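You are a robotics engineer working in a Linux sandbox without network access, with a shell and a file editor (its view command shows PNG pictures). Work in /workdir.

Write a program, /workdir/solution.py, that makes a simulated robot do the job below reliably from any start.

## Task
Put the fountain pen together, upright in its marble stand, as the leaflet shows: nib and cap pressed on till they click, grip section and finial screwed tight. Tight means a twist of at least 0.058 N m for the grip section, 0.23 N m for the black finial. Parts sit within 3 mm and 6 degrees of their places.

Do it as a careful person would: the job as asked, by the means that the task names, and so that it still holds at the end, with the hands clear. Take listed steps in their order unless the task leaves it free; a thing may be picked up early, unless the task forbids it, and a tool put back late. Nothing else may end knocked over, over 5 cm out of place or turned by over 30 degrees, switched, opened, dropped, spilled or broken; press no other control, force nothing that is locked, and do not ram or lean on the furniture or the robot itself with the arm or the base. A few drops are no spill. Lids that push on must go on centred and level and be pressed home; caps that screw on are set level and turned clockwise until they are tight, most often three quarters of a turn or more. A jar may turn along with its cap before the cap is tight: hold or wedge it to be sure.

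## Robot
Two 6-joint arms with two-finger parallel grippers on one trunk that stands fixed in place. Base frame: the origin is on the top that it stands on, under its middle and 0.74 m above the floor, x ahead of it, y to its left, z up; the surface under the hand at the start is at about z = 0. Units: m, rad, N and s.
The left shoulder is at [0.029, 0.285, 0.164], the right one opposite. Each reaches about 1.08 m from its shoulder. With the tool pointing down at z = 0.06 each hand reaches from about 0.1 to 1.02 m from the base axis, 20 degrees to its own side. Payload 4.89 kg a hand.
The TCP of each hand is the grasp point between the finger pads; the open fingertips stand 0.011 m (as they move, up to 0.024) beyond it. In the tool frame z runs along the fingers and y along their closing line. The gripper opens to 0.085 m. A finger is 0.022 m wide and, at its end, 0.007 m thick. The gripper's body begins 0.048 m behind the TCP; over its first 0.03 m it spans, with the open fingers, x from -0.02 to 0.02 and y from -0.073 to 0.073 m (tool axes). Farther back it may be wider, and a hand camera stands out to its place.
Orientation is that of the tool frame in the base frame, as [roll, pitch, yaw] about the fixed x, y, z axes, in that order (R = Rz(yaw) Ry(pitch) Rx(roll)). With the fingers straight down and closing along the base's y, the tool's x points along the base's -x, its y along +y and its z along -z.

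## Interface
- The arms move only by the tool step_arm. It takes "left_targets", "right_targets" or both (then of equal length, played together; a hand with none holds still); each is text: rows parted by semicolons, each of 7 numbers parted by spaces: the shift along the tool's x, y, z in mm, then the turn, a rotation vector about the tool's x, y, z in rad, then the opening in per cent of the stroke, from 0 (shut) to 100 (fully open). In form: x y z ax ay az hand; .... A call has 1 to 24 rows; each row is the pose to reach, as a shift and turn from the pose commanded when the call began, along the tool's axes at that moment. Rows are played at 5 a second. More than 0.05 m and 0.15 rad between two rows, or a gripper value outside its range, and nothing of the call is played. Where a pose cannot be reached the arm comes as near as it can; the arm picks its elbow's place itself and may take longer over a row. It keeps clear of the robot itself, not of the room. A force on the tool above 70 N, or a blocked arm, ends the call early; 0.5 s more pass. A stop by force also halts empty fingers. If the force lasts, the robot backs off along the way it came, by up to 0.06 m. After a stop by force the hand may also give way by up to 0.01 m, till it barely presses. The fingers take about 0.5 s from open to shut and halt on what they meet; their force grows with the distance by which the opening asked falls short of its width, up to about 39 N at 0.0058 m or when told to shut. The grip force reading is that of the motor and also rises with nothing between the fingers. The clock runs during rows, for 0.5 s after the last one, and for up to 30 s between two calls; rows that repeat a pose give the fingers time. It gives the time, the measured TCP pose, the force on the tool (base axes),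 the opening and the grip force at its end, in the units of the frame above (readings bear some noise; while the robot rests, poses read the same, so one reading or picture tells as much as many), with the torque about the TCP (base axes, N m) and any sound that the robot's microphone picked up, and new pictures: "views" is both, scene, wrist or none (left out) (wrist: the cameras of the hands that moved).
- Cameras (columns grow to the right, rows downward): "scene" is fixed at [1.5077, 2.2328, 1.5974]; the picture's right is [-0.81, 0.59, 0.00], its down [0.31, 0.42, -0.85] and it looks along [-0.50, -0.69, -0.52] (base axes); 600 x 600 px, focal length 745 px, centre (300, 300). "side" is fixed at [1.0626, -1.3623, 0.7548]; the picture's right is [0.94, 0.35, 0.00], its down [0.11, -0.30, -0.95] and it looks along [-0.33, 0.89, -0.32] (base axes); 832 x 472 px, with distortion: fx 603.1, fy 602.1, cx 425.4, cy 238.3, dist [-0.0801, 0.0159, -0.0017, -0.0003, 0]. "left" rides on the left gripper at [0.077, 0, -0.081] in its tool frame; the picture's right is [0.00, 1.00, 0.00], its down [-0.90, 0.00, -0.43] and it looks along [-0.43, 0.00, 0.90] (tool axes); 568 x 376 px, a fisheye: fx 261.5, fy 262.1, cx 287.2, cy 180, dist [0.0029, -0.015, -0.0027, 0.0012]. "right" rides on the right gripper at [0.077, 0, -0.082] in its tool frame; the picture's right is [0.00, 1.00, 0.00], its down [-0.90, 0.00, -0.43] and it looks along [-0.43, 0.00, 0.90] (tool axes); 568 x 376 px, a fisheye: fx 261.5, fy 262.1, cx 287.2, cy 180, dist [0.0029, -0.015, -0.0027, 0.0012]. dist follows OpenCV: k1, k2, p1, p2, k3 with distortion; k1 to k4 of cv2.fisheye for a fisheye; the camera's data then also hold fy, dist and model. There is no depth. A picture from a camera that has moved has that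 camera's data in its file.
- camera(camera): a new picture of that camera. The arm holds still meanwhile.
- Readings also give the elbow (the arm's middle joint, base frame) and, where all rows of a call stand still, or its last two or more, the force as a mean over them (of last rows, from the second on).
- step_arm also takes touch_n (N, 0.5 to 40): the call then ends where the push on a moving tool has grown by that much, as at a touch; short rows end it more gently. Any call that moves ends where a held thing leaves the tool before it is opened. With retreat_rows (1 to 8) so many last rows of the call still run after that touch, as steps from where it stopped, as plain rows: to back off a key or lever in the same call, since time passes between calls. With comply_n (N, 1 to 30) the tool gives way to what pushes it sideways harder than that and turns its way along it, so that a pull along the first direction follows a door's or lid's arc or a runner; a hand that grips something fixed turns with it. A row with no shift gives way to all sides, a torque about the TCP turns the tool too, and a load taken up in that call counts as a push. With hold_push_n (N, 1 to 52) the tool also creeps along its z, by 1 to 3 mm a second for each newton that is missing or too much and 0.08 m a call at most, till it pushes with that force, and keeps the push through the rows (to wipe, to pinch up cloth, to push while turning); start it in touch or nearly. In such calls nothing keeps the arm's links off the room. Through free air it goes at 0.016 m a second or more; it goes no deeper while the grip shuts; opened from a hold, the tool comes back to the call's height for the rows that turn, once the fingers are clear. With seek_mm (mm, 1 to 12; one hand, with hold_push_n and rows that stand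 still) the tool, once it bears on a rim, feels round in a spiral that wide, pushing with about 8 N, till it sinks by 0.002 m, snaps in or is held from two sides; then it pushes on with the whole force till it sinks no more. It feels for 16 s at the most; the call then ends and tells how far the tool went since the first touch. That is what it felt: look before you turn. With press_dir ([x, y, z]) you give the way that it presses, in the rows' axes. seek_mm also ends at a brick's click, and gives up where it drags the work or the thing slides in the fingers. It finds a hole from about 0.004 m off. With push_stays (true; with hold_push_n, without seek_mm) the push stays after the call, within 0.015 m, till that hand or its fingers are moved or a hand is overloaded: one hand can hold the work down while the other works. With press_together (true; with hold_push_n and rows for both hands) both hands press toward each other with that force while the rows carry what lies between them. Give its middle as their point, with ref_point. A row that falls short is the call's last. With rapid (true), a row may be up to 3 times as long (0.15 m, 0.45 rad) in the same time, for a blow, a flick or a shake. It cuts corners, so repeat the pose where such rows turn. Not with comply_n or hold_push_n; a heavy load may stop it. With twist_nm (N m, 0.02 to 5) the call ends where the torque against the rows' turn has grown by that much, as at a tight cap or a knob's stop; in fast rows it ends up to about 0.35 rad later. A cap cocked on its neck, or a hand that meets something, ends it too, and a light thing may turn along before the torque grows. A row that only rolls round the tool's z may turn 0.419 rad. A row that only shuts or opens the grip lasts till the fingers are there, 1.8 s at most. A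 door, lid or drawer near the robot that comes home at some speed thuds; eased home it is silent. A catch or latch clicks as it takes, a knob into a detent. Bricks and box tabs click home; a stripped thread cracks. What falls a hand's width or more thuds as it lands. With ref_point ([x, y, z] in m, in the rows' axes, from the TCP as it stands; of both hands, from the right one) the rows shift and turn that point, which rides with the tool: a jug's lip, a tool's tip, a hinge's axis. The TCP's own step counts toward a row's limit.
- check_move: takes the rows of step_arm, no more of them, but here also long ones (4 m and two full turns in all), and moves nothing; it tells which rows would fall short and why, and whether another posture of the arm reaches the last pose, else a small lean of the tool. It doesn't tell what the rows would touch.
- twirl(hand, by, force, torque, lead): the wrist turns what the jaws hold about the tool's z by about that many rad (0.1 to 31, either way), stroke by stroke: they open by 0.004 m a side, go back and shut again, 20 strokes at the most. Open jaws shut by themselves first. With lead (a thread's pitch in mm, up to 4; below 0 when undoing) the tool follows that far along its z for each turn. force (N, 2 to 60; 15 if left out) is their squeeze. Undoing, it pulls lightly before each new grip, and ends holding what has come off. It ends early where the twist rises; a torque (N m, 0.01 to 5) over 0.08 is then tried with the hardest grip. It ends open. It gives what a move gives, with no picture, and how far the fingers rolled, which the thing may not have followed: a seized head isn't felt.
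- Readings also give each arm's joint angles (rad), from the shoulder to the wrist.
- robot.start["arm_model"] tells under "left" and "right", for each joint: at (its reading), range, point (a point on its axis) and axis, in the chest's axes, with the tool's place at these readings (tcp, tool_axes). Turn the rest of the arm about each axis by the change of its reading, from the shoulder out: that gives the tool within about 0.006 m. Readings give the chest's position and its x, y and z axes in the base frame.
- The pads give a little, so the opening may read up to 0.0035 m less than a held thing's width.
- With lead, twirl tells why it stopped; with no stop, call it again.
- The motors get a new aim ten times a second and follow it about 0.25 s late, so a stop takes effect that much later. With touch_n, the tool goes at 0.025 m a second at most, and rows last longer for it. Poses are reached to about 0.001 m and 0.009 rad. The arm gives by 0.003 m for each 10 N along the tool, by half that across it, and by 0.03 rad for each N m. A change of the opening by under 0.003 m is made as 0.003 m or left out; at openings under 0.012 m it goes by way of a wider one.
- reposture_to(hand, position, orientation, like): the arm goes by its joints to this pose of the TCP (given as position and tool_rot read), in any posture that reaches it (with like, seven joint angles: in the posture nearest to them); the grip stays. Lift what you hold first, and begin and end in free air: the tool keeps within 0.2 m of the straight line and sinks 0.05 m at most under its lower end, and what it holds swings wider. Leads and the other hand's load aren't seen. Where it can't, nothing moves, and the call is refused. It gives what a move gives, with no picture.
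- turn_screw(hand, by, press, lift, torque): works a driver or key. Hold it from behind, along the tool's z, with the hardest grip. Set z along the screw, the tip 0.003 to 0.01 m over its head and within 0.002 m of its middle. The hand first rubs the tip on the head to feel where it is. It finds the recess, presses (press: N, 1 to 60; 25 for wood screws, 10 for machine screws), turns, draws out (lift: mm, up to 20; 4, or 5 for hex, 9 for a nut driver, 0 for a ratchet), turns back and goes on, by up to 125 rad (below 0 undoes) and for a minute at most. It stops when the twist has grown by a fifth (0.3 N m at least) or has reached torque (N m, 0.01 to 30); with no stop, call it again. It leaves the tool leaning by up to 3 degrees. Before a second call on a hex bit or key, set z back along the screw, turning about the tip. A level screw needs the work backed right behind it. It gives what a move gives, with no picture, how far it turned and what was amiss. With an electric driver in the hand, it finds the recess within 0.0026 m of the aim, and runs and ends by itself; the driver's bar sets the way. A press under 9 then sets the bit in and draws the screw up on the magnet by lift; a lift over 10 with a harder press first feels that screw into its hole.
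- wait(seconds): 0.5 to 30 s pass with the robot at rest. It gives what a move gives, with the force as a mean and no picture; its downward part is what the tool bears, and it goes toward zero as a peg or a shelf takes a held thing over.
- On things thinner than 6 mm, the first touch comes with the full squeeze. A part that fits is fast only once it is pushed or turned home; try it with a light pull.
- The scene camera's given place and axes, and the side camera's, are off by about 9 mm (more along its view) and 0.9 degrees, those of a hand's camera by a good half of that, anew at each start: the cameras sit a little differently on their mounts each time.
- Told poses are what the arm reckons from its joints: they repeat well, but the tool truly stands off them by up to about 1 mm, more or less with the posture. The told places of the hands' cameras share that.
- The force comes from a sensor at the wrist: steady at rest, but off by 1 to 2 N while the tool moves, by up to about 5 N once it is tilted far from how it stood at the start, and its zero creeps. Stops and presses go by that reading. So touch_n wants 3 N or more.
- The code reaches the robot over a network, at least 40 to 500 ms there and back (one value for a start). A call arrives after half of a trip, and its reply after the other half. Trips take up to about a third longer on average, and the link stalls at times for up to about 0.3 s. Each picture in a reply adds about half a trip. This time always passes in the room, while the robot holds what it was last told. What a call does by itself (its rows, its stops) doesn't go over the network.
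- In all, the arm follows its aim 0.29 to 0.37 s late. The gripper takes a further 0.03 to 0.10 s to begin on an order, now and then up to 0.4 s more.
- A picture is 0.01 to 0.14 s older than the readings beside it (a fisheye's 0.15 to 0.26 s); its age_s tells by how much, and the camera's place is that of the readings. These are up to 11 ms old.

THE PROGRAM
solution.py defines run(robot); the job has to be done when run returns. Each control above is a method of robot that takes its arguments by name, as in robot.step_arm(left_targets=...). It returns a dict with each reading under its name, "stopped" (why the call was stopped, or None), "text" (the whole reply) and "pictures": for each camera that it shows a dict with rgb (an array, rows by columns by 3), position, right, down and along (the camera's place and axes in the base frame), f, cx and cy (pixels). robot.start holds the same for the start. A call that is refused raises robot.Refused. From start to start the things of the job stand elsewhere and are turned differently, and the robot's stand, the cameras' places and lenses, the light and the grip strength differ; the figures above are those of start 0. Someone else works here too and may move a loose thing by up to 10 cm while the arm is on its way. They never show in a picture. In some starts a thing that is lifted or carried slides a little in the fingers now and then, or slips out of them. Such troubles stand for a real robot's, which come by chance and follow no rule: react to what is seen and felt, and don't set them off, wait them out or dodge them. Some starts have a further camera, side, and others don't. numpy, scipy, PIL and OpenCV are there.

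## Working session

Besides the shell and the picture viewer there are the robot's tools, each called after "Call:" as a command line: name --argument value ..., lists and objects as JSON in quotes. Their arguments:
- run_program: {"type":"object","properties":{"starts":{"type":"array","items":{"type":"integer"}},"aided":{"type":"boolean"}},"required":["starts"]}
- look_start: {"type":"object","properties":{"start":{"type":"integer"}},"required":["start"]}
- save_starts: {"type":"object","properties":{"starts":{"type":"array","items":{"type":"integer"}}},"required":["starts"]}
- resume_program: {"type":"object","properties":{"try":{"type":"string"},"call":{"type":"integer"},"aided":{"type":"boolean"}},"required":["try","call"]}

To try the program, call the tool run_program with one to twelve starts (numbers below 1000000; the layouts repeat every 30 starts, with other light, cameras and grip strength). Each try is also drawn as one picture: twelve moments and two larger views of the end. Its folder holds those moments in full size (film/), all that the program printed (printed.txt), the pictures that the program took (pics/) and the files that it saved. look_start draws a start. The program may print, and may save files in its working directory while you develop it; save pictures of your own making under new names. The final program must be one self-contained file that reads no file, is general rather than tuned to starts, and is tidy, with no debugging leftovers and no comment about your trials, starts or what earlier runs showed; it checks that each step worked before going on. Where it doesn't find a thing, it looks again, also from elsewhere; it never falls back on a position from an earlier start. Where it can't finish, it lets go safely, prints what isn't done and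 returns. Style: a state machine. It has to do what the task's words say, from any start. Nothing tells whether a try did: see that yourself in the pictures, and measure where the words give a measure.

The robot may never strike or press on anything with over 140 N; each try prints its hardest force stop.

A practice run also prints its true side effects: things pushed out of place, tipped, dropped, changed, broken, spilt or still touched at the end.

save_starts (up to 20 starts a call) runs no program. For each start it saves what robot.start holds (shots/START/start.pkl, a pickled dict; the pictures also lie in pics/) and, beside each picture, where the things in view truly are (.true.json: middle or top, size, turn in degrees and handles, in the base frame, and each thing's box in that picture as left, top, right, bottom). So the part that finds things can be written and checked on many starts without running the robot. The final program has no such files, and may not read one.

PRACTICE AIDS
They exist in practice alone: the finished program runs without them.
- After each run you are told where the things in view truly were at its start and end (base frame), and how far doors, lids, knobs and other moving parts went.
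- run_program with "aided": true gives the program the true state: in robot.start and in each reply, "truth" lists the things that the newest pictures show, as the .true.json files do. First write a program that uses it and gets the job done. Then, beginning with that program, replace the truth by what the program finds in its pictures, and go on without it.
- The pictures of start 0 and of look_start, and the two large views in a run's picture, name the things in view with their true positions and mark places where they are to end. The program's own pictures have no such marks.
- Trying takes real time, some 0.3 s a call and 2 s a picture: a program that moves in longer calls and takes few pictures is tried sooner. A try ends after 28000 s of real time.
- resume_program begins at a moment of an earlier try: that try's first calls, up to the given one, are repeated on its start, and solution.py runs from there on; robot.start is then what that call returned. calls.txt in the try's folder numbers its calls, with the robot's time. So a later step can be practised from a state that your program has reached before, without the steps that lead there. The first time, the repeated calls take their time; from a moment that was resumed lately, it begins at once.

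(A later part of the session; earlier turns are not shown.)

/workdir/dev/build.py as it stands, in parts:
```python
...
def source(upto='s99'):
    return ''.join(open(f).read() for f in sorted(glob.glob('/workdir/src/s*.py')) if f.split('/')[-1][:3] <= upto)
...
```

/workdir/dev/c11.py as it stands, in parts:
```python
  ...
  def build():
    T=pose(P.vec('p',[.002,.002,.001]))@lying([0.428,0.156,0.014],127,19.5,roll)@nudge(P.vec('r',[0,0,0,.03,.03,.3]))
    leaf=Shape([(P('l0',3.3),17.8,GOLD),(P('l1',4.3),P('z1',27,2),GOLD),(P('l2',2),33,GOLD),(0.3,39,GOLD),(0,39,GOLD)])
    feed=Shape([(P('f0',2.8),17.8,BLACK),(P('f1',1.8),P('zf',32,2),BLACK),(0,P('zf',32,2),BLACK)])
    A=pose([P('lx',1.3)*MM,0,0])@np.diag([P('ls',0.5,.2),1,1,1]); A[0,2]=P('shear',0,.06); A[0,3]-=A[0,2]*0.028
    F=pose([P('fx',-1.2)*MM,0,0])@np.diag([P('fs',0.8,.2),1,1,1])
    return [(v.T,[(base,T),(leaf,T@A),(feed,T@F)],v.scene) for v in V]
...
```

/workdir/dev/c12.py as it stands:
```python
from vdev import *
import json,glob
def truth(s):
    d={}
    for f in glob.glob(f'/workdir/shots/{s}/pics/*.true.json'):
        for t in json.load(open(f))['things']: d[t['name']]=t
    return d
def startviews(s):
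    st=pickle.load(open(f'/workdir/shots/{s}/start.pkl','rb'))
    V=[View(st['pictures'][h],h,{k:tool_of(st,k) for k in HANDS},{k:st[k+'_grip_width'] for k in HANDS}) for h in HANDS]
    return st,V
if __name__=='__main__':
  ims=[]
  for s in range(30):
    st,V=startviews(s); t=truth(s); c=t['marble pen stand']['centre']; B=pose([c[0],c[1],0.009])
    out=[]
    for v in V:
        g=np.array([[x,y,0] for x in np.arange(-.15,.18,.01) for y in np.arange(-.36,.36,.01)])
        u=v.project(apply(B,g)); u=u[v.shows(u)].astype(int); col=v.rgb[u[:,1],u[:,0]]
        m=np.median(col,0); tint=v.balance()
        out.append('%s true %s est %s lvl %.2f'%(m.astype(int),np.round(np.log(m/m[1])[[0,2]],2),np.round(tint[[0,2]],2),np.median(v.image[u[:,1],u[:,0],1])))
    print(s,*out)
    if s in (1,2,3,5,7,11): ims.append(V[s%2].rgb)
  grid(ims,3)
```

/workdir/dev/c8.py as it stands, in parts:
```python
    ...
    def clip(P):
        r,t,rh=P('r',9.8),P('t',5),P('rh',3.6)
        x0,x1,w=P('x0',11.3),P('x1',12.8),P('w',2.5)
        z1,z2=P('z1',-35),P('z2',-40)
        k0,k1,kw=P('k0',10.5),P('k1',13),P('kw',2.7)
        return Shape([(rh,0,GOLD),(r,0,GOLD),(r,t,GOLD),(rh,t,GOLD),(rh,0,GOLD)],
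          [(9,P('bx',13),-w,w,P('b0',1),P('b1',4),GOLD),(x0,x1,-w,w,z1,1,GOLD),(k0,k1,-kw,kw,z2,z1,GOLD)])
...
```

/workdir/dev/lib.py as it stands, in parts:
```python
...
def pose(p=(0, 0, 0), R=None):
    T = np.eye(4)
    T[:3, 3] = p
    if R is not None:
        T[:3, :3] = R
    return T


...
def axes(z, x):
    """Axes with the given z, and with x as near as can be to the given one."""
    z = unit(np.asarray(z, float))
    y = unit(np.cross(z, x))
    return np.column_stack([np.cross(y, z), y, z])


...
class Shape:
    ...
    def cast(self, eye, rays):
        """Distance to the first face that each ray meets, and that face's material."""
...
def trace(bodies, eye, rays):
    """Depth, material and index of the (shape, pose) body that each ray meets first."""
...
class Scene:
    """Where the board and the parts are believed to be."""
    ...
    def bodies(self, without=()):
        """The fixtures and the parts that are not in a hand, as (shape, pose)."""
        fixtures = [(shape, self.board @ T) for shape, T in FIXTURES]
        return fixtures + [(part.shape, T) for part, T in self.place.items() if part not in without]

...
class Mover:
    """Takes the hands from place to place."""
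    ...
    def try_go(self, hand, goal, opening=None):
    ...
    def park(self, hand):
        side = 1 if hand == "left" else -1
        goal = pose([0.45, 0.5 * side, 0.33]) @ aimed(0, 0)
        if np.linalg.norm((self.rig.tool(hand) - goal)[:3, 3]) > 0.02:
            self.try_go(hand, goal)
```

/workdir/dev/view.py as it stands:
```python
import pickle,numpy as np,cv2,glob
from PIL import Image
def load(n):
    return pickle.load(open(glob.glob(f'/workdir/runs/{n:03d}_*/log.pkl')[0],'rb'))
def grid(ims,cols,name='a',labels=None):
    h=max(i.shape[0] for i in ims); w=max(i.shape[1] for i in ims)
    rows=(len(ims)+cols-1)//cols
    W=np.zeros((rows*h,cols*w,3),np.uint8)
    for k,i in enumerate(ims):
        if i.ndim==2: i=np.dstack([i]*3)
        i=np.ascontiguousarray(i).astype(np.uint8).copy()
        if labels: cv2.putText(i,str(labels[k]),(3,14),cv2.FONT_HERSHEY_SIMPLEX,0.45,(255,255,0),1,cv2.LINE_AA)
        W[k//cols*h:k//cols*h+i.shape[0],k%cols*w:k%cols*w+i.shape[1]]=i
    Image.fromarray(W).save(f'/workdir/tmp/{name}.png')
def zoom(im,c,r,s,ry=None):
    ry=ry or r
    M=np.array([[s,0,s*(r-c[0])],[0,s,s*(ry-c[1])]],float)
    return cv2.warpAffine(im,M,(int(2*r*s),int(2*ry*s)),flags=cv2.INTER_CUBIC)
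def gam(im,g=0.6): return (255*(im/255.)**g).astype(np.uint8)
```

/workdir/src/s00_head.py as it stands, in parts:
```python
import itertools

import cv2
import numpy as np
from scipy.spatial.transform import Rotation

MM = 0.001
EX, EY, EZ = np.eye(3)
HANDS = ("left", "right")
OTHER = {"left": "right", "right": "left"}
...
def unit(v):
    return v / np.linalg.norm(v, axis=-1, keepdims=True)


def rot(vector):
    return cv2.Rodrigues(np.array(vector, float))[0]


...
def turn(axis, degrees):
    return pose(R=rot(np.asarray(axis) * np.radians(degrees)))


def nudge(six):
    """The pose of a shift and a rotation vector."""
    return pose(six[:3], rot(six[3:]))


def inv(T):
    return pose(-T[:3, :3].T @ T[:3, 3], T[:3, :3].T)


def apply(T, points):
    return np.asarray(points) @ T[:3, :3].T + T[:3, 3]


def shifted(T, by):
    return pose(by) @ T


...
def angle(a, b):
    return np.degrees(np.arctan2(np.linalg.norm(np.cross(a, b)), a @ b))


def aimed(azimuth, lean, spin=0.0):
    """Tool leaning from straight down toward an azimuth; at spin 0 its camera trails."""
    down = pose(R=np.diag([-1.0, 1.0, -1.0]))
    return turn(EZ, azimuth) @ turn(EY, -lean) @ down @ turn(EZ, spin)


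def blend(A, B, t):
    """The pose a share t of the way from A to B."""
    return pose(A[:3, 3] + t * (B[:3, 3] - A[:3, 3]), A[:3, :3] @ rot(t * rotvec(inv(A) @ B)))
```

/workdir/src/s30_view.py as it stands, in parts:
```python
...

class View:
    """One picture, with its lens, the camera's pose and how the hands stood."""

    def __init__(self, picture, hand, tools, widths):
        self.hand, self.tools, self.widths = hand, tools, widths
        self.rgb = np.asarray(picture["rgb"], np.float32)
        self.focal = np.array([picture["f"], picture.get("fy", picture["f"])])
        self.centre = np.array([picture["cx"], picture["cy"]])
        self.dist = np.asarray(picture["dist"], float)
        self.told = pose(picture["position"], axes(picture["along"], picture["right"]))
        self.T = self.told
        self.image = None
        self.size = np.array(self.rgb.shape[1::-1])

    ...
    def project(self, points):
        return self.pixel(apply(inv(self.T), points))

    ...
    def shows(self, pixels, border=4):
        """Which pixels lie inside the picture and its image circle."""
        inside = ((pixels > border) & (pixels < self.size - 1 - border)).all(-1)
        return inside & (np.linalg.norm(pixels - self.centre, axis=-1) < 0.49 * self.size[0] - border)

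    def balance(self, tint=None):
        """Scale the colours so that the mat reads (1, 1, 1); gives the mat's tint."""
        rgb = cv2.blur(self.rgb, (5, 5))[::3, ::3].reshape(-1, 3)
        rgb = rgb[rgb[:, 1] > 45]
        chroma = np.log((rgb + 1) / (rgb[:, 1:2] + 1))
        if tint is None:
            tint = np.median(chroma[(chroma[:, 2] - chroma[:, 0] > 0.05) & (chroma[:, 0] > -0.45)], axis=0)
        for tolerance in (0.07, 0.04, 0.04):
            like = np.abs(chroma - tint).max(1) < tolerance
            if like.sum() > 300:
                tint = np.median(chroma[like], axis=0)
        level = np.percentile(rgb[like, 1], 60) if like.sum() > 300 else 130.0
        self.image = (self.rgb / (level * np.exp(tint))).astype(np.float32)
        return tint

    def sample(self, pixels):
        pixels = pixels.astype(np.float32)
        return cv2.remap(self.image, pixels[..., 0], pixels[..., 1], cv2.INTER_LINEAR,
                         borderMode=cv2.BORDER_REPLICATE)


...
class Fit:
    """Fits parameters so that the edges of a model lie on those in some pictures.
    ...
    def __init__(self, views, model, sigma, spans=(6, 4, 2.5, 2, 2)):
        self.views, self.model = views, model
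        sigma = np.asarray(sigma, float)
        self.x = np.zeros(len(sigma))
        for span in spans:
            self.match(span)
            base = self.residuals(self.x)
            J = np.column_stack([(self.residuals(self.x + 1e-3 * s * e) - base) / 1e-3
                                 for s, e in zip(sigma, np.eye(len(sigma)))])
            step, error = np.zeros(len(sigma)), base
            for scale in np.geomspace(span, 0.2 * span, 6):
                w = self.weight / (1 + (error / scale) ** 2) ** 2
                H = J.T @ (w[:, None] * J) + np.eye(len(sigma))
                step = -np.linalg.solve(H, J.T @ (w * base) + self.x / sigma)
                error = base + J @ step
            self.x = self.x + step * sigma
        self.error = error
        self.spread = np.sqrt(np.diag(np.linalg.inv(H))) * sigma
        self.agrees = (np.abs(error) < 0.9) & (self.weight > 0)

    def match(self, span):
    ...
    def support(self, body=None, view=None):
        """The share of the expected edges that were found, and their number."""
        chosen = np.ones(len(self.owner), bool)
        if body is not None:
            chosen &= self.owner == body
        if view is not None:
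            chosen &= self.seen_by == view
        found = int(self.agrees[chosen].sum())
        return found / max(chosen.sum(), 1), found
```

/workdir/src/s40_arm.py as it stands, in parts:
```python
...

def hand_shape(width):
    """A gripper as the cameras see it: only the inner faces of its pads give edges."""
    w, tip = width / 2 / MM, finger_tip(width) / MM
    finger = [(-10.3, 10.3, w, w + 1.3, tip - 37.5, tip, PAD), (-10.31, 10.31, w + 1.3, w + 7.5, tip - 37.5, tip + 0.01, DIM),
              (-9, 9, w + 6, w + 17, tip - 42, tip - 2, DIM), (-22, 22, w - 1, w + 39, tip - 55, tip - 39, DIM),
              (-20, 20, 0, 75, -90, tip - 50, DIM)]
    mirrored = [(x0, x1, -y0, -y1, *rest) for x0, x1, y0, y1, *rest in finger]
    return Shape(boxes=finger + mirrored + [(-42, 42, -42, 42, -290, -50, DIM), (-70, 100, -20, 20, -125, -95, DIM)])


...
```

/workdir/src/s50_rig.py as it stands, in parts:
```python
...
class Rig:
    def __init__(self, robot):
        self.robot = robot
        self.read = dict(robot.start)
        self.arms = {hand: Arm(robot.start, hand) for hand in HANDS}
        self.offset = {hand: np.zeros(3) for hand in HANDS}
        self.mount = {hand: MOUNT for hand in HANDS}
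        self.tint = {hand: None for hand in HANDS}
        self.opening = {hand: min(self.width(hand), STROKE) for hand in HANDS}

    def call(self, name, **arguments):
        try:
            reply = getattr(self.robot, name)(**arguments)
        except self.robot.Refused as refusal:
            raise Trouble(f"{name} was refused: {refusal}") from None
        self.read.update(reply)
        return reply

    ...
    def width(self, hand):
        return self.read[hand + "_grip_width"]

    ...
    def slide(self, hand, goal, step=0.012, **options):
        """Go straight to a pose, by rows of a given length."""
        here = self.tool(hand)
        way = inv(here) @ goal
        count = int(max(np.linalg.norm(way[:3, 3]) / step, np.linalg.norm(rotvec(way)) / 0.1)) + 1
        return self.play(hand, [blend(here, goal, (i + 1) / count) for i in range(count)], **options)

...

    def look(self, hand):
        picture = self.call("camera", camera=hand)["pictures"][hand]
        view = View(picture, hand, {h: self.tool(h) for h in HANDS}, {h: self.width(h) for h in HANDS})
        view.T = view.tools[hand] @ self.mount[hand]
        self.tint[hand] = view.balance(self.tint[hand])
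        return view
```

View /workdir/tmp/a.png

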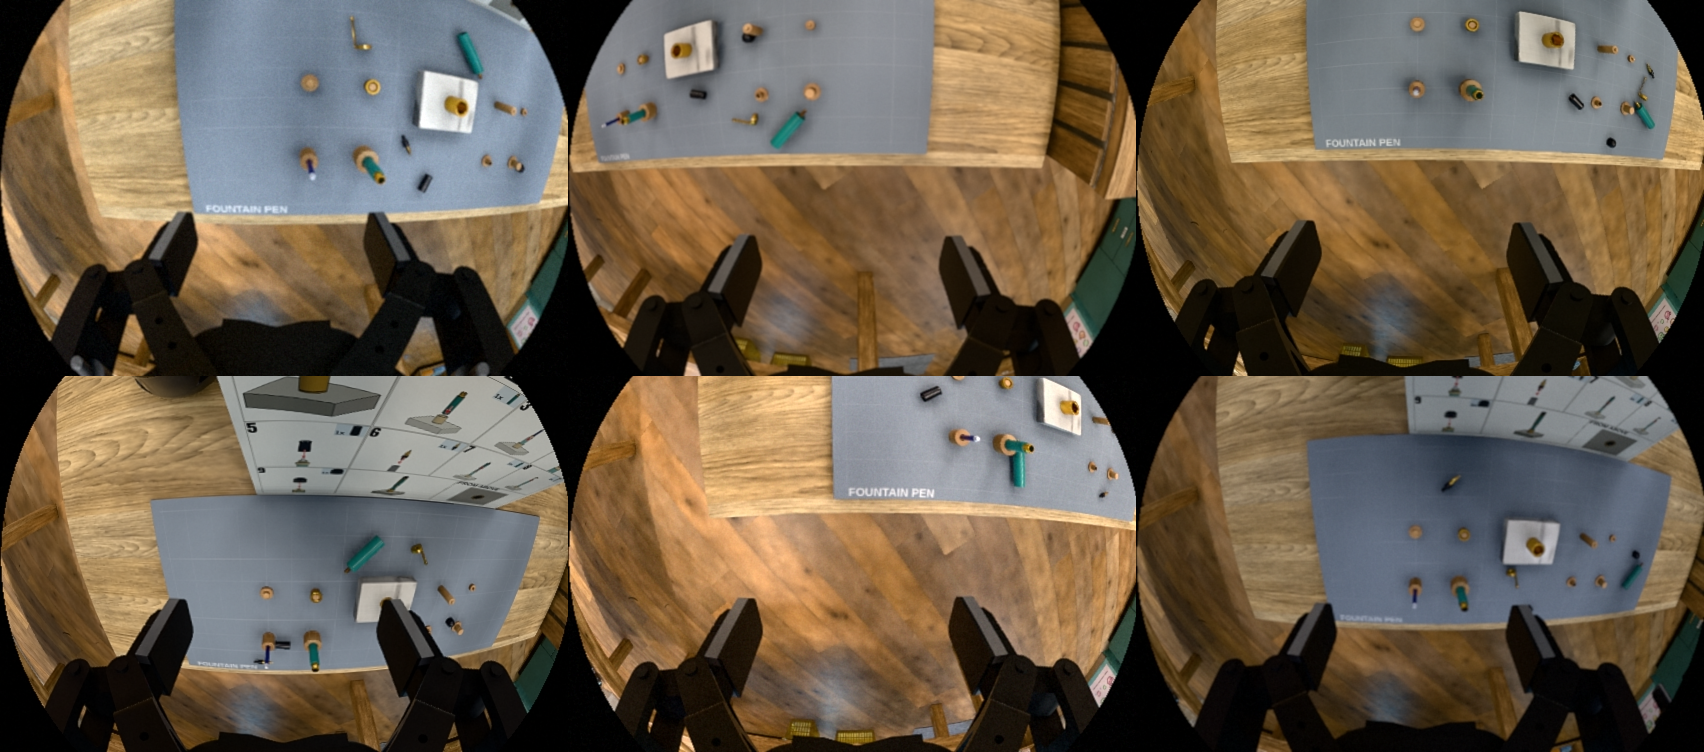

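```bash
cd /workdir && python - <<'EOF'
s=open('src/s30_view.py').read()
a=s.index('    def balance(self'); b=s.index('    def sample(self')
s=s[:a]+'''    def balance(self, points, grey=None):
        """Scale the colours so that the mat, on which most of some points lie, reads (1, 1, 1).

        grey is the mat's colour in this camera's last picture; the new one is given back."""
        pixels = self.project(points)
        column, row = pixels[self.shows(pixels)].astype(int).T
        rgb = cv2.blur(self.rgb, (3, 3))[row, column] + 1
        rgb = rgb[rgb[:, 1] > 45]
        chroma = np.log(rgb / rgb[:, 1:2])
        if grey is None:
            blueness = chroma[:, 2] - chroma[:, 0]
            like = blueness > np.percentile(blueness, 85) - 0.1 if len(rgb) else blueness > 0
        else:
            like = np.abs(chroma - np.log(grey / grey[1])).max(1) < 0.07
        if like.sum() > 40:
            grey = np.exp(np.median(chroma[like], axis=0)) * np.percentile(rgb[like, 1], 60)
        self.image = (self.rgb / (128 if grey is None else grey)).astype(np.float32)
        self.maps = likeness(self.image)
        return grey

    def likely(self, points, materials):
        """How much the picture looks like given materials at given points; nan outside it."""
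        pixels = self.project(points)
        column, row = np.moveaxis(np.clip(pixels + 0.5, 0, self.size - 1).astype(int), -1, 0)
        return np.where(self.shows(pixels), self.maps[materials, row, column], np.nan)

'''+s[b:]
s=s.replace('''class View:
''','''def ramp(value, zero, one):
    return np.clip((value - zero) / (one - zero), 0, 1)


def likeness(image):
    """For each material, how much each pixel of a balanced picture looks like it."""
    r, g, b = cv2.GaussianBlur(image, (0, 0), 0.7).transpose(2, 0, 1) + 0.05
    light = (r + g + b) / 3
    maps = np.zeros((len(COLOURS), *light.shape), np.float32)
    maps[MAT] = ramp(np.abs(np.log(r / b)), 0.3, 0.15) * ramp(light, 0.45, 0.65) * ramp(light, 1.35, 1.15)
    maps[GOLD] = ramp(b / g, 0.66, 0.48) * ramp(r / g, 0.85, 1.0)
    maps[WOOD] = ramp(r / b, 1.3, 1.7) * ramp(b / g, 0.35, 0.5)
    maps[TEAL] = ramp(r / g, 0.78, 0.55) * ramp(b / g, 1.3, 1.1)
    maps[BLACK] = ramp(np.maximum(np.maximum(r, g), b), 0.7, 0.5) * (1 - maps[TEAL])
    maps[BLUE] = ramp(b / g, 1.2, 1.5)
    maps[WHITE] = ramp(light, 1.1, 1.3) * ramp(b / r, 0.55, 0.7)
    return maps


class View:
''')
s=s.replace('''        self.told = pose(picture["position"], axes(picture["along"], picture["right"]))
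        self.T = self.told
        self.image = None
''','''        self.T = pose(picture["position"], axes(picture["along"], picture["right"]))
        self.image = self.maps = None
''')
open('src/s30_view.py','w').write(s)
EOF
cd dev && cat > c13.py <<'EOF'
from c12 import *
G=np.array([[x,y,0.009] for x in np.arange(.35,.65,.01) for y in np.arange(-.3,.3,.01)])
PAL=np.array([[0,0,0],[90,90,90],[255,220,0],[0,220,200],[255,0,255],[160,90,30],[0,0,255],[255,255,255],[0,0,0],[0,0,0]])
def lab(v): return np.clip(np.einsum('mij,mc->ijc',v.maps,PAL),0,255).astype(np.uint8)
if __name__=='__main__':
  ims=[]
  for s,k in ((1,1),(19,0),(21,0),(14,1),(25,1),(8,0)):
    st,V=startviews(s); v=V[k]; v.balance(G); t=truth(s); c=v.project(np.array(t['marble pen stand']['centre'])+[0.03,0.1*(1-2*k),0])
    ims+=[zoom(v.rgb.astype(np.uint8),c,140,1.4,85),zoom(lab(v),c,140,1.4,85)]
  grid(ims,4)
EOF
python c13.py
```

```text
(no output)
```

View /workdir/tmp/a.png

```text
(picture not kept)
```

```bash
cd /workdir && python - <<'EOF'
s=open('src/s30_view.py').read()
s=s.replace("maps[GOLD] = ramp(b / g, 0.66, 0.48) * ramp(r / g, 0.85, 1.0)","maps[GOLD] = ramp(b / g, 0.62, 0.42) * ramp(r / g, 0.85, 1.0)")
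s=s.replace("maps[WOOD] = ramp(r / b, 1.3, 1.7) * ramp(b / g, 0.35, 0.5)","maps[WOOD] = ramp(r / b, 1.3, 1.7)")
s=s.replace("ramp(np.maximum(np.maximum(r, g), b), 0.7, 0.5)","ramp(np.maximum(np.maximum(r, g), b), 0.68, 0.42)")
s=s.replace("maps[WHITE] = ramp(light, 1.1, 1.3)","maps[WHITE] = ramp(light, 1.15, 1.35)")
s=s.replace('''    def likely(self, points, materials):
        """How much the picture looks like given materials at given points; nan outside it."""
        pixels = self.project(points)
        column, row = np.moveaxis(np.clip(pixels + 0.5, 0, self.size - 1).astype(int), -1, 0)
        return np.where(self.shows(pixels), self.maps[materials, row, column], np.nan)
''','''    def hands(self):
        return [(hand_shape(self.widths[hand]), self.tools[hand]) for hand in HANDS]

    def open_pixels(self, bodies):
        """Which pixels are inside the picture and show none of some bodies."""
        coarse = np.dstack(np.meshgrid(np.arange(1.5, self.size[0], 4), np.arange(1.5, self.size[1], 4)))
        owner = trace(bodies, self.T[:3, 3], self.rays(coarse).reshape(-1, 3))[2].reshape(coarse.shape[:2])
        free = ((owner < 0) & self.shows(coarse)).astype(np.uint8)
        return cv2.erode(cv2.resize(free, tuple(self.size), interpolation=cv2.INTER_NEAREST), np.ones((3, 3))) > 0

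    def likely(self, points, materials, free):
        """How much the picture looks like given materials at given points, and which of these it shows."""
        column, row = np.moveaxis(np.clip(self.project(points) + 0.5, 0, self.size - 1).astype(int), -1, 0)
        return self.maps[materials, row, column], free[row, column]
''')
s=s.replace('''        self.agrees = (np.abs(error) < 0.9) & (self.weight > 0)
''','''        self.agrees = np.exp(-(error / 0.9) ** 2) * (self.weight > 0)
''')
s=s.replace('''        """The share of the expected edges that were found, and their number."""''','''        """The share of the expected edges that were found in place, and their number."""''')
s=s.replace("found = int(self.agrees[chosen].sum())","found = self.agrees[chosen].sum()")
open('src/s30_view.py','w').write(s)
s=open('src/s50_rig.py').read()
s=s.replace('''    def look(self, hand):
        picture = self.call("camera", camera=hand)["pictures"][hand]
        view = View(picture, hand, {h: self.tool(h) for h in HANDS}, {h: self.width(h) for h in HANDS})
        view.T = view.tools[hand] @ self.mount[hand]
        self.tint[hand] = view.balance(self.tint[hand])
        return view
''','''    def look(self, hand, mat_points):
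        picture = self.call("camera", camera=hand)["pictures"][hand]
        view = View(picture, hand, {h: self.tool(h) for h in HANDS}, {h: self.width(h) for h in HANDS})
        view.T = view.tools[hand] @ self.mount[hand]
        self.grey[hand] = view.balance(mat_points, self.grey[hand])
        return view
''').replace("self.tint = {hand: None for hand in HANDS}","self.grey = {hand: None for hand in HANDS}")
open('src/s50_rig.py','w').write(s)
s=open('src/s00_head.py').read()
s=s.replace("import itertools\n","import functools\nimport itertools\n").replace("from scipy.spatial.transform","from scipy.ndimage import distance_transform_edt\nfrom scipy.spatial.transform")
s=s.replace('''def blend(A, B, t):''','''def grid(*ranges):
    """All combinations of some values, one to a row."""
    return np.stack(np.meshgrid(*ranges, indexing="ij"), -1).reshape(-1, len(ranges))


def about(point, six):
    """A shift, and a turn about a point."""
    return pose(point) @ nudge(six) @ pose(-np.asarray(point))


def blend(A, B, t):''')
open('src/s00_head.py','w').write(s)
s=open('src/s40_arm.py').read()
s=s.replace("def hand_shape(width):","@functools.lru_cache(maxsize=64)\ndef hand_shape(width):")
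open('src/s40_arm.py','w').write(s)
EOF
sed -i 's/\bgrid(/sheet(/g' dev/view.py dev/c*.py
cat > src/s70_find.py <<'EOF'


# ---------------------------------------------------------------------------
# Finding the board and the parts in pictures
# ---------------------------------------------------------------------------

VIEW_SIGMA = [0.0004] * 3 + [0.001] * 3


def mat_points(board):
    return apply(board, grid(np.arange(-0.15, 0.18, 0.01), np.arange(-0.35, 0.36, 0.01), [0.0]))


def shares(views, free, poses, points, materials):
    """For each pose, how well some points of a body look like their materials, and the share that shows."""
    world = points @ poses[:, :3, :3].transpose(0, 2, 1) + poses[:, None, :3, 3]
    like, shown = (np.array(a) for a in zip(*[view.likely(world, materials, mask) for view, mask in zip(views, free)]))
    return (like * shown).sum((0, 2)) / (shown.sum((0, 2)) + 1), shown.any(0).mean(1)


def find_board(views):
    """The board's pose by its white block, gold socket and wooden pegs on the mat; None if it is not seen."""
    ring = np.array([[x, y, 0] for x in (-1, 0, 1) for y in (-1, 0, 1) if x or y])
    groups = [(ring * [0.03, 0.04, 0] + 0.022 * EZ, WHITE), (np.outer([0.034, 0.042, 0.05], EZ), GOLD),
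              (ring * [0.065, 0.075, 0], MAT), (np.array([apply(T, shape.middle) for shape, T in PEGS]), WOOD)]
    free = [view.open_pixels(view.hands()) for view in views]

    def best(xs, ys, yaws):
        poses = np.array([turn(EZ, yaw) for yaw in yaws])[None].repeat(len(xs) * len(ys), 0)
        poses[:, :, :3, 3] = grid(xs, ys, [MAT_TOP])[:, None]
        poses = poses.reshape(-1, 4, 4)
        merit = np.prod([shares(views, free, poses, *group)[0] + 0.05 for group in groups], axis=0)
        return poses[merit.argmax()], merit.max()

    x, y = best(np.arange(0.3, 0.8, 0.006), np.arange(-0.35, 0.35, 0.006), [0])[0][:2, 3]
    near = np.arange(-0.012, 0.0121, 0.002)
    board, merit = best(x + near, y + near, sorted(np.arange(-12, 12.1, 1.0), key=abs))
    return board if merit > 0.05 else None


def calibrate(rig, scene, views):
    """Fit the board's pose, how the cameras sit on the hands, and how far the hands stand off their told poses."""
    sigma = [0.01, 0.01, 0.02] + ([0.0015] * 3 + [0.005] * 3 + [0.01] * 3) * 2 + VIEW_SIGMA * len(views)

    def unpack(x):
        by_hand = dict(zip(HANDS, x[3:21].reshape(2, 9)))
        return (scene.board @ nudge([x[0], x[1], 0, 0, 0, x[2]]), {hand: by_hand[hand][:3] for hand in HANDS},
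                {hand: rig.mount[hand] @ nudge(by_hand[hand][3:]) for hand in HANDS})

    def model(x):
        board, offset, mount = unpack(x)
        fixtures = [(shape, board @ T) for shape, T in FIXTURES]
        rest = [(SHEET, board)] + [(part.shape, board @ part.holder) for part in PARTS if part.holder is not None]
        out = []
        for view, error in zip(views, x[21:].reshape(-1, 6)):
            tool = shifted(view.tools[view.hand], offset[view.hand]) @ nudge(error)
            out.append((tool @ mount[view.hand], [(hand_shape(view.widths[view.hand]), tool)] + fixtures, rest))
        return out

    fit = Fit(views, model, sigma, spans=(14, 12, 10, 8, 6, 4, 3, 2, 2))
    for view, (camera, fitted, _) in zip(views, model(fit.x)):
        view.T, view.tools[view.hand] = camera, fitted[0][1]
    scene.board, offset, rig.mount = unpack(fit.x)
    rig.offset = {hand: rig.offset[hand] + offset[hand] for hand in HANDS}
    return fit


def samples(shape, eye):
    """Points on a shape as an eye in its frame sees it, and a fringe round it; each with materials."""
    gap = 1.2 * MM
    line = np.arange(-shape.reach - 5 * gap, shape.reach + 5 * gap, gap)
    rays = unit(shape.middle + grid(line, line, [0.0]) @ axes(shape.middle - eye, [0.3, 0.5, 0.8]).T - eye)
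    depth, material = shape.cast(eye, rays)
    away, nearest = distance_transform_edt(np.isinf(depth).reshape(len(line), -1), return_indices=True)
    nearest = (nearest[0] * len(line) + nearest[1]).ravel()
    points, material = eye + rays * depth[nearest, None], material[nearest]
    chance = np.random.default_rng(0)
    inside = chance.permutation(np.flatnonzero(away == 0))[:70]
    fringe = chance.permutation(np.flatnonzero((away > 1.9) & (away < 3.1)))[:40]
    return (points[inside], material[inside]), (points[fringe], material[fringe])


def ranked(views, free, poses, inside, fringe, keep=300):
    """The poses that suit the pictures' colours best, the best first, with their merits."""
    rough, shown = shares(views, free, poses, inside[0][:14], inside[1][:14])
    poses = poses[np.argsort(-rough * np.minimum(shown + 0.4, 1))[:keep]]
    like, shown = shares(views, free, poses, *inside)
    merit = like * np.minimum(shown + 0.4, 1) - 0.7 * shares(views, free, poses, *fringe)[0]
    order = np.argsort(-merit)
    return poses[order], merit[order]


def ground(board, points):
    """The height of what lies under some points: the marble, the mat or the top."""
    local = apply(inv(board), points)[..., :2]
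    on = [((local > shape.bounds[0, :2]) & (local < shape.bounds[1, :2])).all(-1) for shape in (MARBLE, SHEET)]
    return np.select(on, [MAT_TOP + MARBLE.bounds[1, 2], MAT_TOP], 0.0)


def guesses(part, views, free, board):
    """Poses in which a part may lie where the pictures show its colour, with their merits."""
    found = []
    for rest in part.rests:
        inside, fringe = samples(part.shape, apply(inv(rest), apply(rest, part.shape.middle) + EZ))
        colour = np.bincount(inside[1]).argmax()
        own = apply(rest, inside[0][inside[1] == colour])
        anchor = own[np.linalg.norm(own - own.mean(0), axis=1).argmin()]
        spots = []
        for view, mask in zip(views, free):
            rays = view.rays(np.argwhere((view.maps[colour] > 0.6) & mask)[:, ::-1].astype(float))
            rays = rays[rays[:, 2] < -0.45]
            for level in (MAT_TOP, MAT_TOP + MARBLE.bounds[1, 2]):
                hits = view.T[:3, 3] + rays * ((level + anchor[2] - view.T[2, 3]) / rays[:, 2:])
                hits[:, 2] = ground(board, hits)
                local = np.abs(apply(inv(board), hits)[:, :2] - [0.01, 0])
                spots.append(hits[(np.abs(hits[:, 2] - level) < 0.01) & (local < [0.186, 0.39]).all(1)])
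        spots = np.vstack(spots)
        spots = spots[np.unique((spots[:, :2] // 0.0025) @ [1, 1000], return_index=True)[1]]
        if not len(spots):
            continue
        yaws = [0] if abs(rest[2, 2]) > 0.9 and not part.front else np.arange(0, 360, 10)
        poses = np.array([turn(EZ, yaw) @ shifted(rest, -anchor * [1, 1, 0]) for yaw in yaws])[None].repeat(len(spots), 0)
        poses[:, :, :3, 3] += spots[:, None]
        found += zip(*ranked(views, free, poses.reshape(-1, 4, 4), inside, fringe, keep=600))
    return sorted(found, key=lambda guess: -guess[1])


def alike(part, A, B):
    """Whether two poses of a part are near enough to lead to the same fit."""
    near = np.linalg.norm(apply(A, part.shape.middle) - apply(B, part.shape.middle)) < 0.008
    return near and angle(A[:3, 2], B[:3, 2]) < 30 and not (part.front and angle(A[:3, 0], B[:3, 0]) > 60)


def refine(part, T, views, others, spans=(5, 3.5, 2.5, 2, 2)):
    """Fit a loose part's pose; the last picture counts as exact.  Gives the pose and the fit."""
    middle = apply(T, part.shape.middle)
    sigma = [0.003, 0.003, 0.001, 0.08, 0.08, 0.15, 0.3 if part.front else 0.001] + [0.0004] * 3 * (len(views) - 1)
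    rests = [others + view.hands() for view in views]

    def placed_by(x):
        return about(middle, x[:6]) @ T @ pose(R=rot(x[6] * EZ))

    def model(x):
        body, errors = [(part.shape, placed_by(x))], np.append(x[7:], [0, 0, 0]).reshape(-1, 3)
        return [(shifted(view.T, error), body, rest) for view, error, rest in zip(views, errors, rests)]

    fit = Fit(views, model, sigma, spans)
    return placed_by(fit.x), fit


def sightings(part, views, scene, fixed):
    """(merit, pose) of the places where the pictures may show a loose part, among bodies known for sure."""
    free = [view.open_pixels(view.hands() + [body for body in fixed if body[0] is not MARBLE]) for view in views]
    starts = []
    for T, merit in guesses(part, views, free, scene.board):
        if merit > 0.25 and len(starts) < 8 and not any(alike(part, T, other) for other in starts):
            starts.append(T)
    found = []
    for T in starts:
        T, fit = refine(part, T, views, fixed + [(SHEET, scene.board)])
        share, count = fit.support()
        inside, _ = samples(part.shape, apply(inv(T), apply(T, part.shape.middle) + EZ))
        colour = shares(views, free, T[None], *inside)[0][0]
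        found.append((share * min(count / 25, 1) * min(colour + 0.3, 1), T))
    return sorted(found, key=lambda sighting: -sighting[0])
EOF
cat > dev/drv.py <<'EOF'
import sys; sys.path.insert(0,'/workdir/dev')
import importlib, build
exec(build.source())
import pickle,time
np.set_printoptions(precision=4, suppress=True, linewidth=170)
def pack(v):
    import copy; w=copy.copy(v); w.grey=v.rgb[100,280]/np.maximum(v.image[100,280],1e-6); w.rgb=v.rgb.astype(np.uint8); w.image=w.maps=None; return w.__dict__
EOF
cat > solution.py <<'EOF'
exec(open('/workdir/dev/drv.py').read())
def run(robot):
    rig,scene=Rig(robot),Scene(); mover=Mover(rig,scene)
    log=[]
    def look(h,board):
        v=rig.look(h,mat_points(board)); d=pack(v); d['grey']=rig.grey[h]; d['tools']=dict(v.tools); log.append(d); return v
    guess=pose([0.5,0,MAT_TOP]); views=[]
    for h,s in (('left',1),('right',-1)):
        rig.slide(h,rig.tool(h)@turn(EZ,90*s)); views.append(look(h,guess))
    t=time.process_time(); scene.board=find_board(views); print(scene.board,time.process_time()-t)
    for p in PARTS:
        if p.holder is not None: scene.place[p]=scene.board@p.holder
    for h,s in (('left',1),('right',-1)):
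        mover.park(OTHER[h])
        for x,y,z,az,lean,o in ((0.03,0.2,0.15,-90,0,0.085),(0.04,0.06,0.13,-140,0,0.03),(0.08,0.1,0.13,0,10,0.05),(0.02,0.16,0.15,90,0,0.015)):
            t=time.process_time()
            ok=mover.try_go(h,scene.board@pose([x,y*s,z])@aimed(az*s,lean),o); print(h,ok,time.process_time()-t,rig.read['clock'],rig.read[h+'_joint angles'])
            if ok: views.append(look(h,scene.board))
    pickle.dump(log,open('views.pkl','wb'))
    t=time.process_time(); fit=calibrate(rig,scene,views); print(fit.support(),[round(fit.support(0,i)[0],2) for i in range(len(views))],scene.board,rig.offset,fit.x[3:21]*1e3,time.process_time()-t)
EOF
```

```text
(no output)
```

Call:
run_program --starts '[0,20]' --aided true

```text
start 0: the program ran to its end; ended at 45 s after 22 calls; force stops 0; side effects: none; picture: runs/008_start0/film.png
truly, at the start (base frame, m): pen barrel middle [0.595, -0.12, 0.053], turned 90.0 degrees; ink cartridge middle [0.595, -0.2, 0.05], turned 90.0 degrees; gold band middle [0.495, -0.12, 0.024], turned 90.0 degrees; pocket clip middle [0.532, -0.096, 0.018], turned 49.0 degrees; grip section middle [0.581, 0.011, 0.016], turned 90.0 degrees; gold nib middle [0.428, 0.156, 0.014], turned 37.0 degrees; teal pen cap middle [0.525, 0.235, 0.019], turned 142.0 degrees; black finial middle [0.622, 0.122, 0.018], turned -46.0 degrees; marble pen stand middle [0.505, 0.0, 0.035], turned 90.0 degrees; fountain pen board middle [0.515, 0.0, 0.03], turned 90.0 degrees; fountain pen leaflet middle [0.239, 0.0, 0.133], turned 90.0 degrees
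truly, at the end (base frame, m): pen barrel middle [0.595, -0.12, 0.053], turned 90.0 degrees; ink cartridge middle [0.595, -0.2, 0.05], turned 90.0 degrees; gold band middle [0.495, -0.12, 0.024], turned 90.0 degrees; pocket clip middle [0.532, -0.096, 0.018], turned 49.0 degrees; grip section middle [0.581, 0.011, 0.016], turned 90.0 degrees; gold nib middle [0.428, 0.156, 0.014], turned 37.0 degrees; teal pen cap middle [0.525, 0.235, 0.019], turned 142.0 degrees; black finial middle [0.622, 0.122, 0.018], turned -46.0 degrees; marble pen stand middle [0.505, 0.0, 0.035], turned 90.0 degrees; fountain pen board middle [0.515, 0.0, 0.03], turned 90.0 degrees; squishy toy middle [0.35, 0.74, 0.186]; fountain pen leaflet middle [0.239, 0.0, 0.133], turned 90.0 degrees; coin dish middle [0.2, 0.76, 0.167], turned 180.0 degrees; stamp carousel board middle [0.5, 0.0, -0.239], turned 90.0 degrees
[[ 0.9998  0.0175  0.      0.5   ]
 [-0.0175  0.9998  0.      0.002 ]
 [ 0.      0.      1.      0.009 ]
 [ 0.      0.      0.      1.    ]] 0.11079597499999999
left True 0.021828216999999928 14.1 [0.173, 0.138, 0.0, 1.922, 2.059, 1.574, -1.417]
left True 0.030573724000000024 16.8 [0.415, 0.332, 0.0, 1.728, 2.061, 1.569, -2.049]
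left True 0.05511180199999999 21.9 [0.351, 0.307, 0.0, 1.824, 2.299, 1.627, 0.328]
left True 0.04016925100000002 25.7 [0.253, 0.157, 0.0, 1.899, 2.054, 1.569, 1.808]
right True 0.04075649999999997 33.4 [0.183, 0.124, 0.0, 1.936, 2.059, 1.574, -1.368]
right True 0.02754104199999996 36.0 [0.419, 0.333, 0.0, 1.726, 2.056, 1.567, -2.005]
right True 0.054079150999999936 41.1 [0.358, 0.304, 0.0, 1.833, 2.309, 1.635, 0.367]
right True 0.04013033099999985 45.0 [0.264, 0.15, 0.0, 1.902, 2.047, 1.574, 1.854]
(np.float64(0.8023817045529312), np.float64(2560.4000192284034)) [np.float64(0.82), np.float64(0.8), np.float64(0.82), np.float64(0.73), np.float64(0.85), np.float64(0.57), np.float64(0.81), np.float64(0.71), np.float64(0.79), np.float64(0.82)] [[ 1.     -0.0006  0.      0.5052]
 [ 0.0006  1.      0.     -0.0001]
 [ 0.      0.      1.      0.009 ]
 [ 0.      0.      0.      1.    ]] {'left': array([-0.0001, -0.0002, -0.0011]), 'right': array([ 0.    ,  0.0003, -0.0018])} [-0.1472 -0.2213 -1.0774 -0.9781  3.42   -2.9107 -5.18   -0.1316  0.981   0.0305  0.2692 -1.8411 -6.1758  0.3402  3.772   0.008  -6.8496  4.6453] 1.905035877

start 20: the program ran to its end; ended at 46 s after 21 calls; force stops 0; side effects: none; picture: runs/008_start20/film.png
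truly, at the start (base frame, m): pen barrel middle [0.545, -0.22, 0.053], turned 90.0 degrees; ink cartridge middle [0.545, -0.3, 0.05], turned 90.0 degrees; gold band middle [0.445, -0.22, 0.024], turned 90.0 degrees; pocket clip middle [0.601, 0.1, 0.018], turned 27.0 degrees; grip section middle [0.635, -0.265, 0.016], turned 16.0 degrees; gold nib middle [0.566, 0.135, 0.014], turned 28.0 degrees; teal pen cap middle [0.399, -0.187, 0.019], turned 36.0 degrees; black finial middle [0.573, -0.092, 0.018], turned -99.0 degrees; fountain pen leaflet middle [0.189, -0.1, 0.133], turned 90.0 degrees; marble pen stand middle [0.455, -0.1, 0.035], turned 90.0 degrees; fountain pen board middle [0.465, -0.1, 0.03], turned 90.0 degrees
truly, at the end (base frame, m): pen barrel middle [0.545, -0.22, 0.053], turned 90.0 degrees; ink cartridge middle [0.545, -0.3, 0.05], turned 90.0 degrees; gold band middle [0.445, -0.22, 0.024], turned 90.0 degrees; pocket clip middle [0.601, 0.1, 0.018], turned 27.0 degrees; grip section middle [0.635, -0.265, 0.016], turned 16.0 degrees; gold nib middle [0.566, 0.135, 0.014], turned 28.0 degrees; teal pen cap middle [0.399, -0.187, 0.019], turned 36.0 degrees; black finial middle [0.573, -0.092, 0.018], turned -99.0 degrees; marble pen stand middle [0.455, -0.1, 0.035], turned 90.0 degrees; fountain pen board middle [0.465, -0.1, 0.03], turned 90.0 degrees; squishy toy middle [0.3, 0.641, 0.186]; fountain pen leaflet middle [0.189, -0.1, 0.133], turned 90.0 degrees; coin dish middle [0.15, 0.66, 0.167], turned -180.0 degrees; stamp carousel board middle [0.45, -0.1, -0.239], turned 90.0 degrees
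[[ 0.9998  0.0175  0.      0.454 ]
 [-0.0175  0.9998  0.     -0.092 ]
 [ 0.      0.      1.      0.009 ]
 [ 0.      0.      0.      1.    ]] 0.11431707899999999
left True 0.027129230999999976 11.7 [0.375, 0.154, 0.0, 1.902, 2.054, 1.573, -1.213]
left True 0.02791941199999992 14.8 [0.592, 0.396, 0.0, 1.639, 2.033, 1.574, -1.869]
left True 0.05835288499999991 20.4 [0.534, 0.353, 0.0, 1.756, 2.267, 1.656, 0.517]
left True 0.04233676199999992 24.7 [0.452, 0.19, 0.0, 1.855, 2.047, 1.569, 2.0]
right True 0.02765347100000004 32.0 [-0.016, -0.059, 0.0, 2.126, 2.061, 1.574, -1.567]
right True 0.027303650000000013 35.1 [0.291, 0.131, 0.0, 1.988, 2.122, 1.576, -2.136]
right True 0.055005931999999924 40.6 [0.204, 0.113, 0.0, 2.07, 2.354, 1.604, 0.22]
right True 0.03955154100000002 45.0 [0.08, -0.051, 0.0, 2.122, 2.073, 1.571, 1.667]
(np.float64(0.7877018517321548), np.float64(2551.3662977604495)) [np.float64(0.8), np.float64(0.79), np.float64(0.81), np.float64(0.66), np.float64(0.83), np.float64(0.82), np.float64(0.8), np.float64(0.71), np.float64(0.72), np.float64(0.66)] [[ 1.     -0.0015  0.      0.4548]
 [ 0.0015  1.      0.     -0.0994]
 [ 0.      0.      1.      0.009 ]
 [ 0.      0.      0.      1.    ]] {'left': array([-0.0005,  0.001 , -0.001 ]), 'right': array([ 0.0005, -0.0008, -0.0009])} [ -0.542    1.0072  -0.9547  -1.8907   1.3197  -0.0637 -11.2831  -0.3876   0.9846   0.5239  -0.8411  -0.9296   4.9083   0.4716  -5.0764   7.9135  -6.5356  -2.0183] 1.99046915
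```

```bash
cd /workdir && sed -i 's/print(fit.support(),\[round(fit.support(0,i)\[0\],2) for i in range(len(views))\],scene.board,rig.offset,/print("%.2f"%fit.support()[0],scene.board[:3,3],scene.board[1,0],/; s/; print(h,ok,time.process_time()-t,rig.read\[.clock.\],rig.read\[h+._joint angles.\])//; s/; print(scene.board,time.process_time()-t)//' solution.py && tail -12 solution.py
```

```text
        rig.slide(h,rig.tool(h)@turn(EZ,90*s)); views.append(look(h,guess))
    t=time.process_time(); scene.board=find_board(views)
    for p in PARTS:
        if p.holder is not None: scene.place[p]=scene.board@p.holder
    for h,s in (('left',1),('right',-1)):
        mover.park(OTHER[h])
        for x,y,z,az,lean,o in ((0.03,0.2,0.15,-90,0,0.085),(0.04,0.06,0.13,-140,0,0.03),(0.08,0.1,0.13,0,10,0.05),(0.02,0.16,0.15,90,0,0.015)):
            t=time.process_time()
            ok=mover.try_go(h,scene.board@pose([x,y*s,z])@aimed(az*s,lean),o)
            if ok: views.append(look(h,scene.board))
    pickle.dump(log,open('views.pkl','wb'))
    t=time.process_time(); fit=calibrate(rig,scene,views); print("%.2f"%fit.support()[0],scene.board[:3,3],scene.board[1,0],fit.x[3:21]*1e3,time.process_time()-t)
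```

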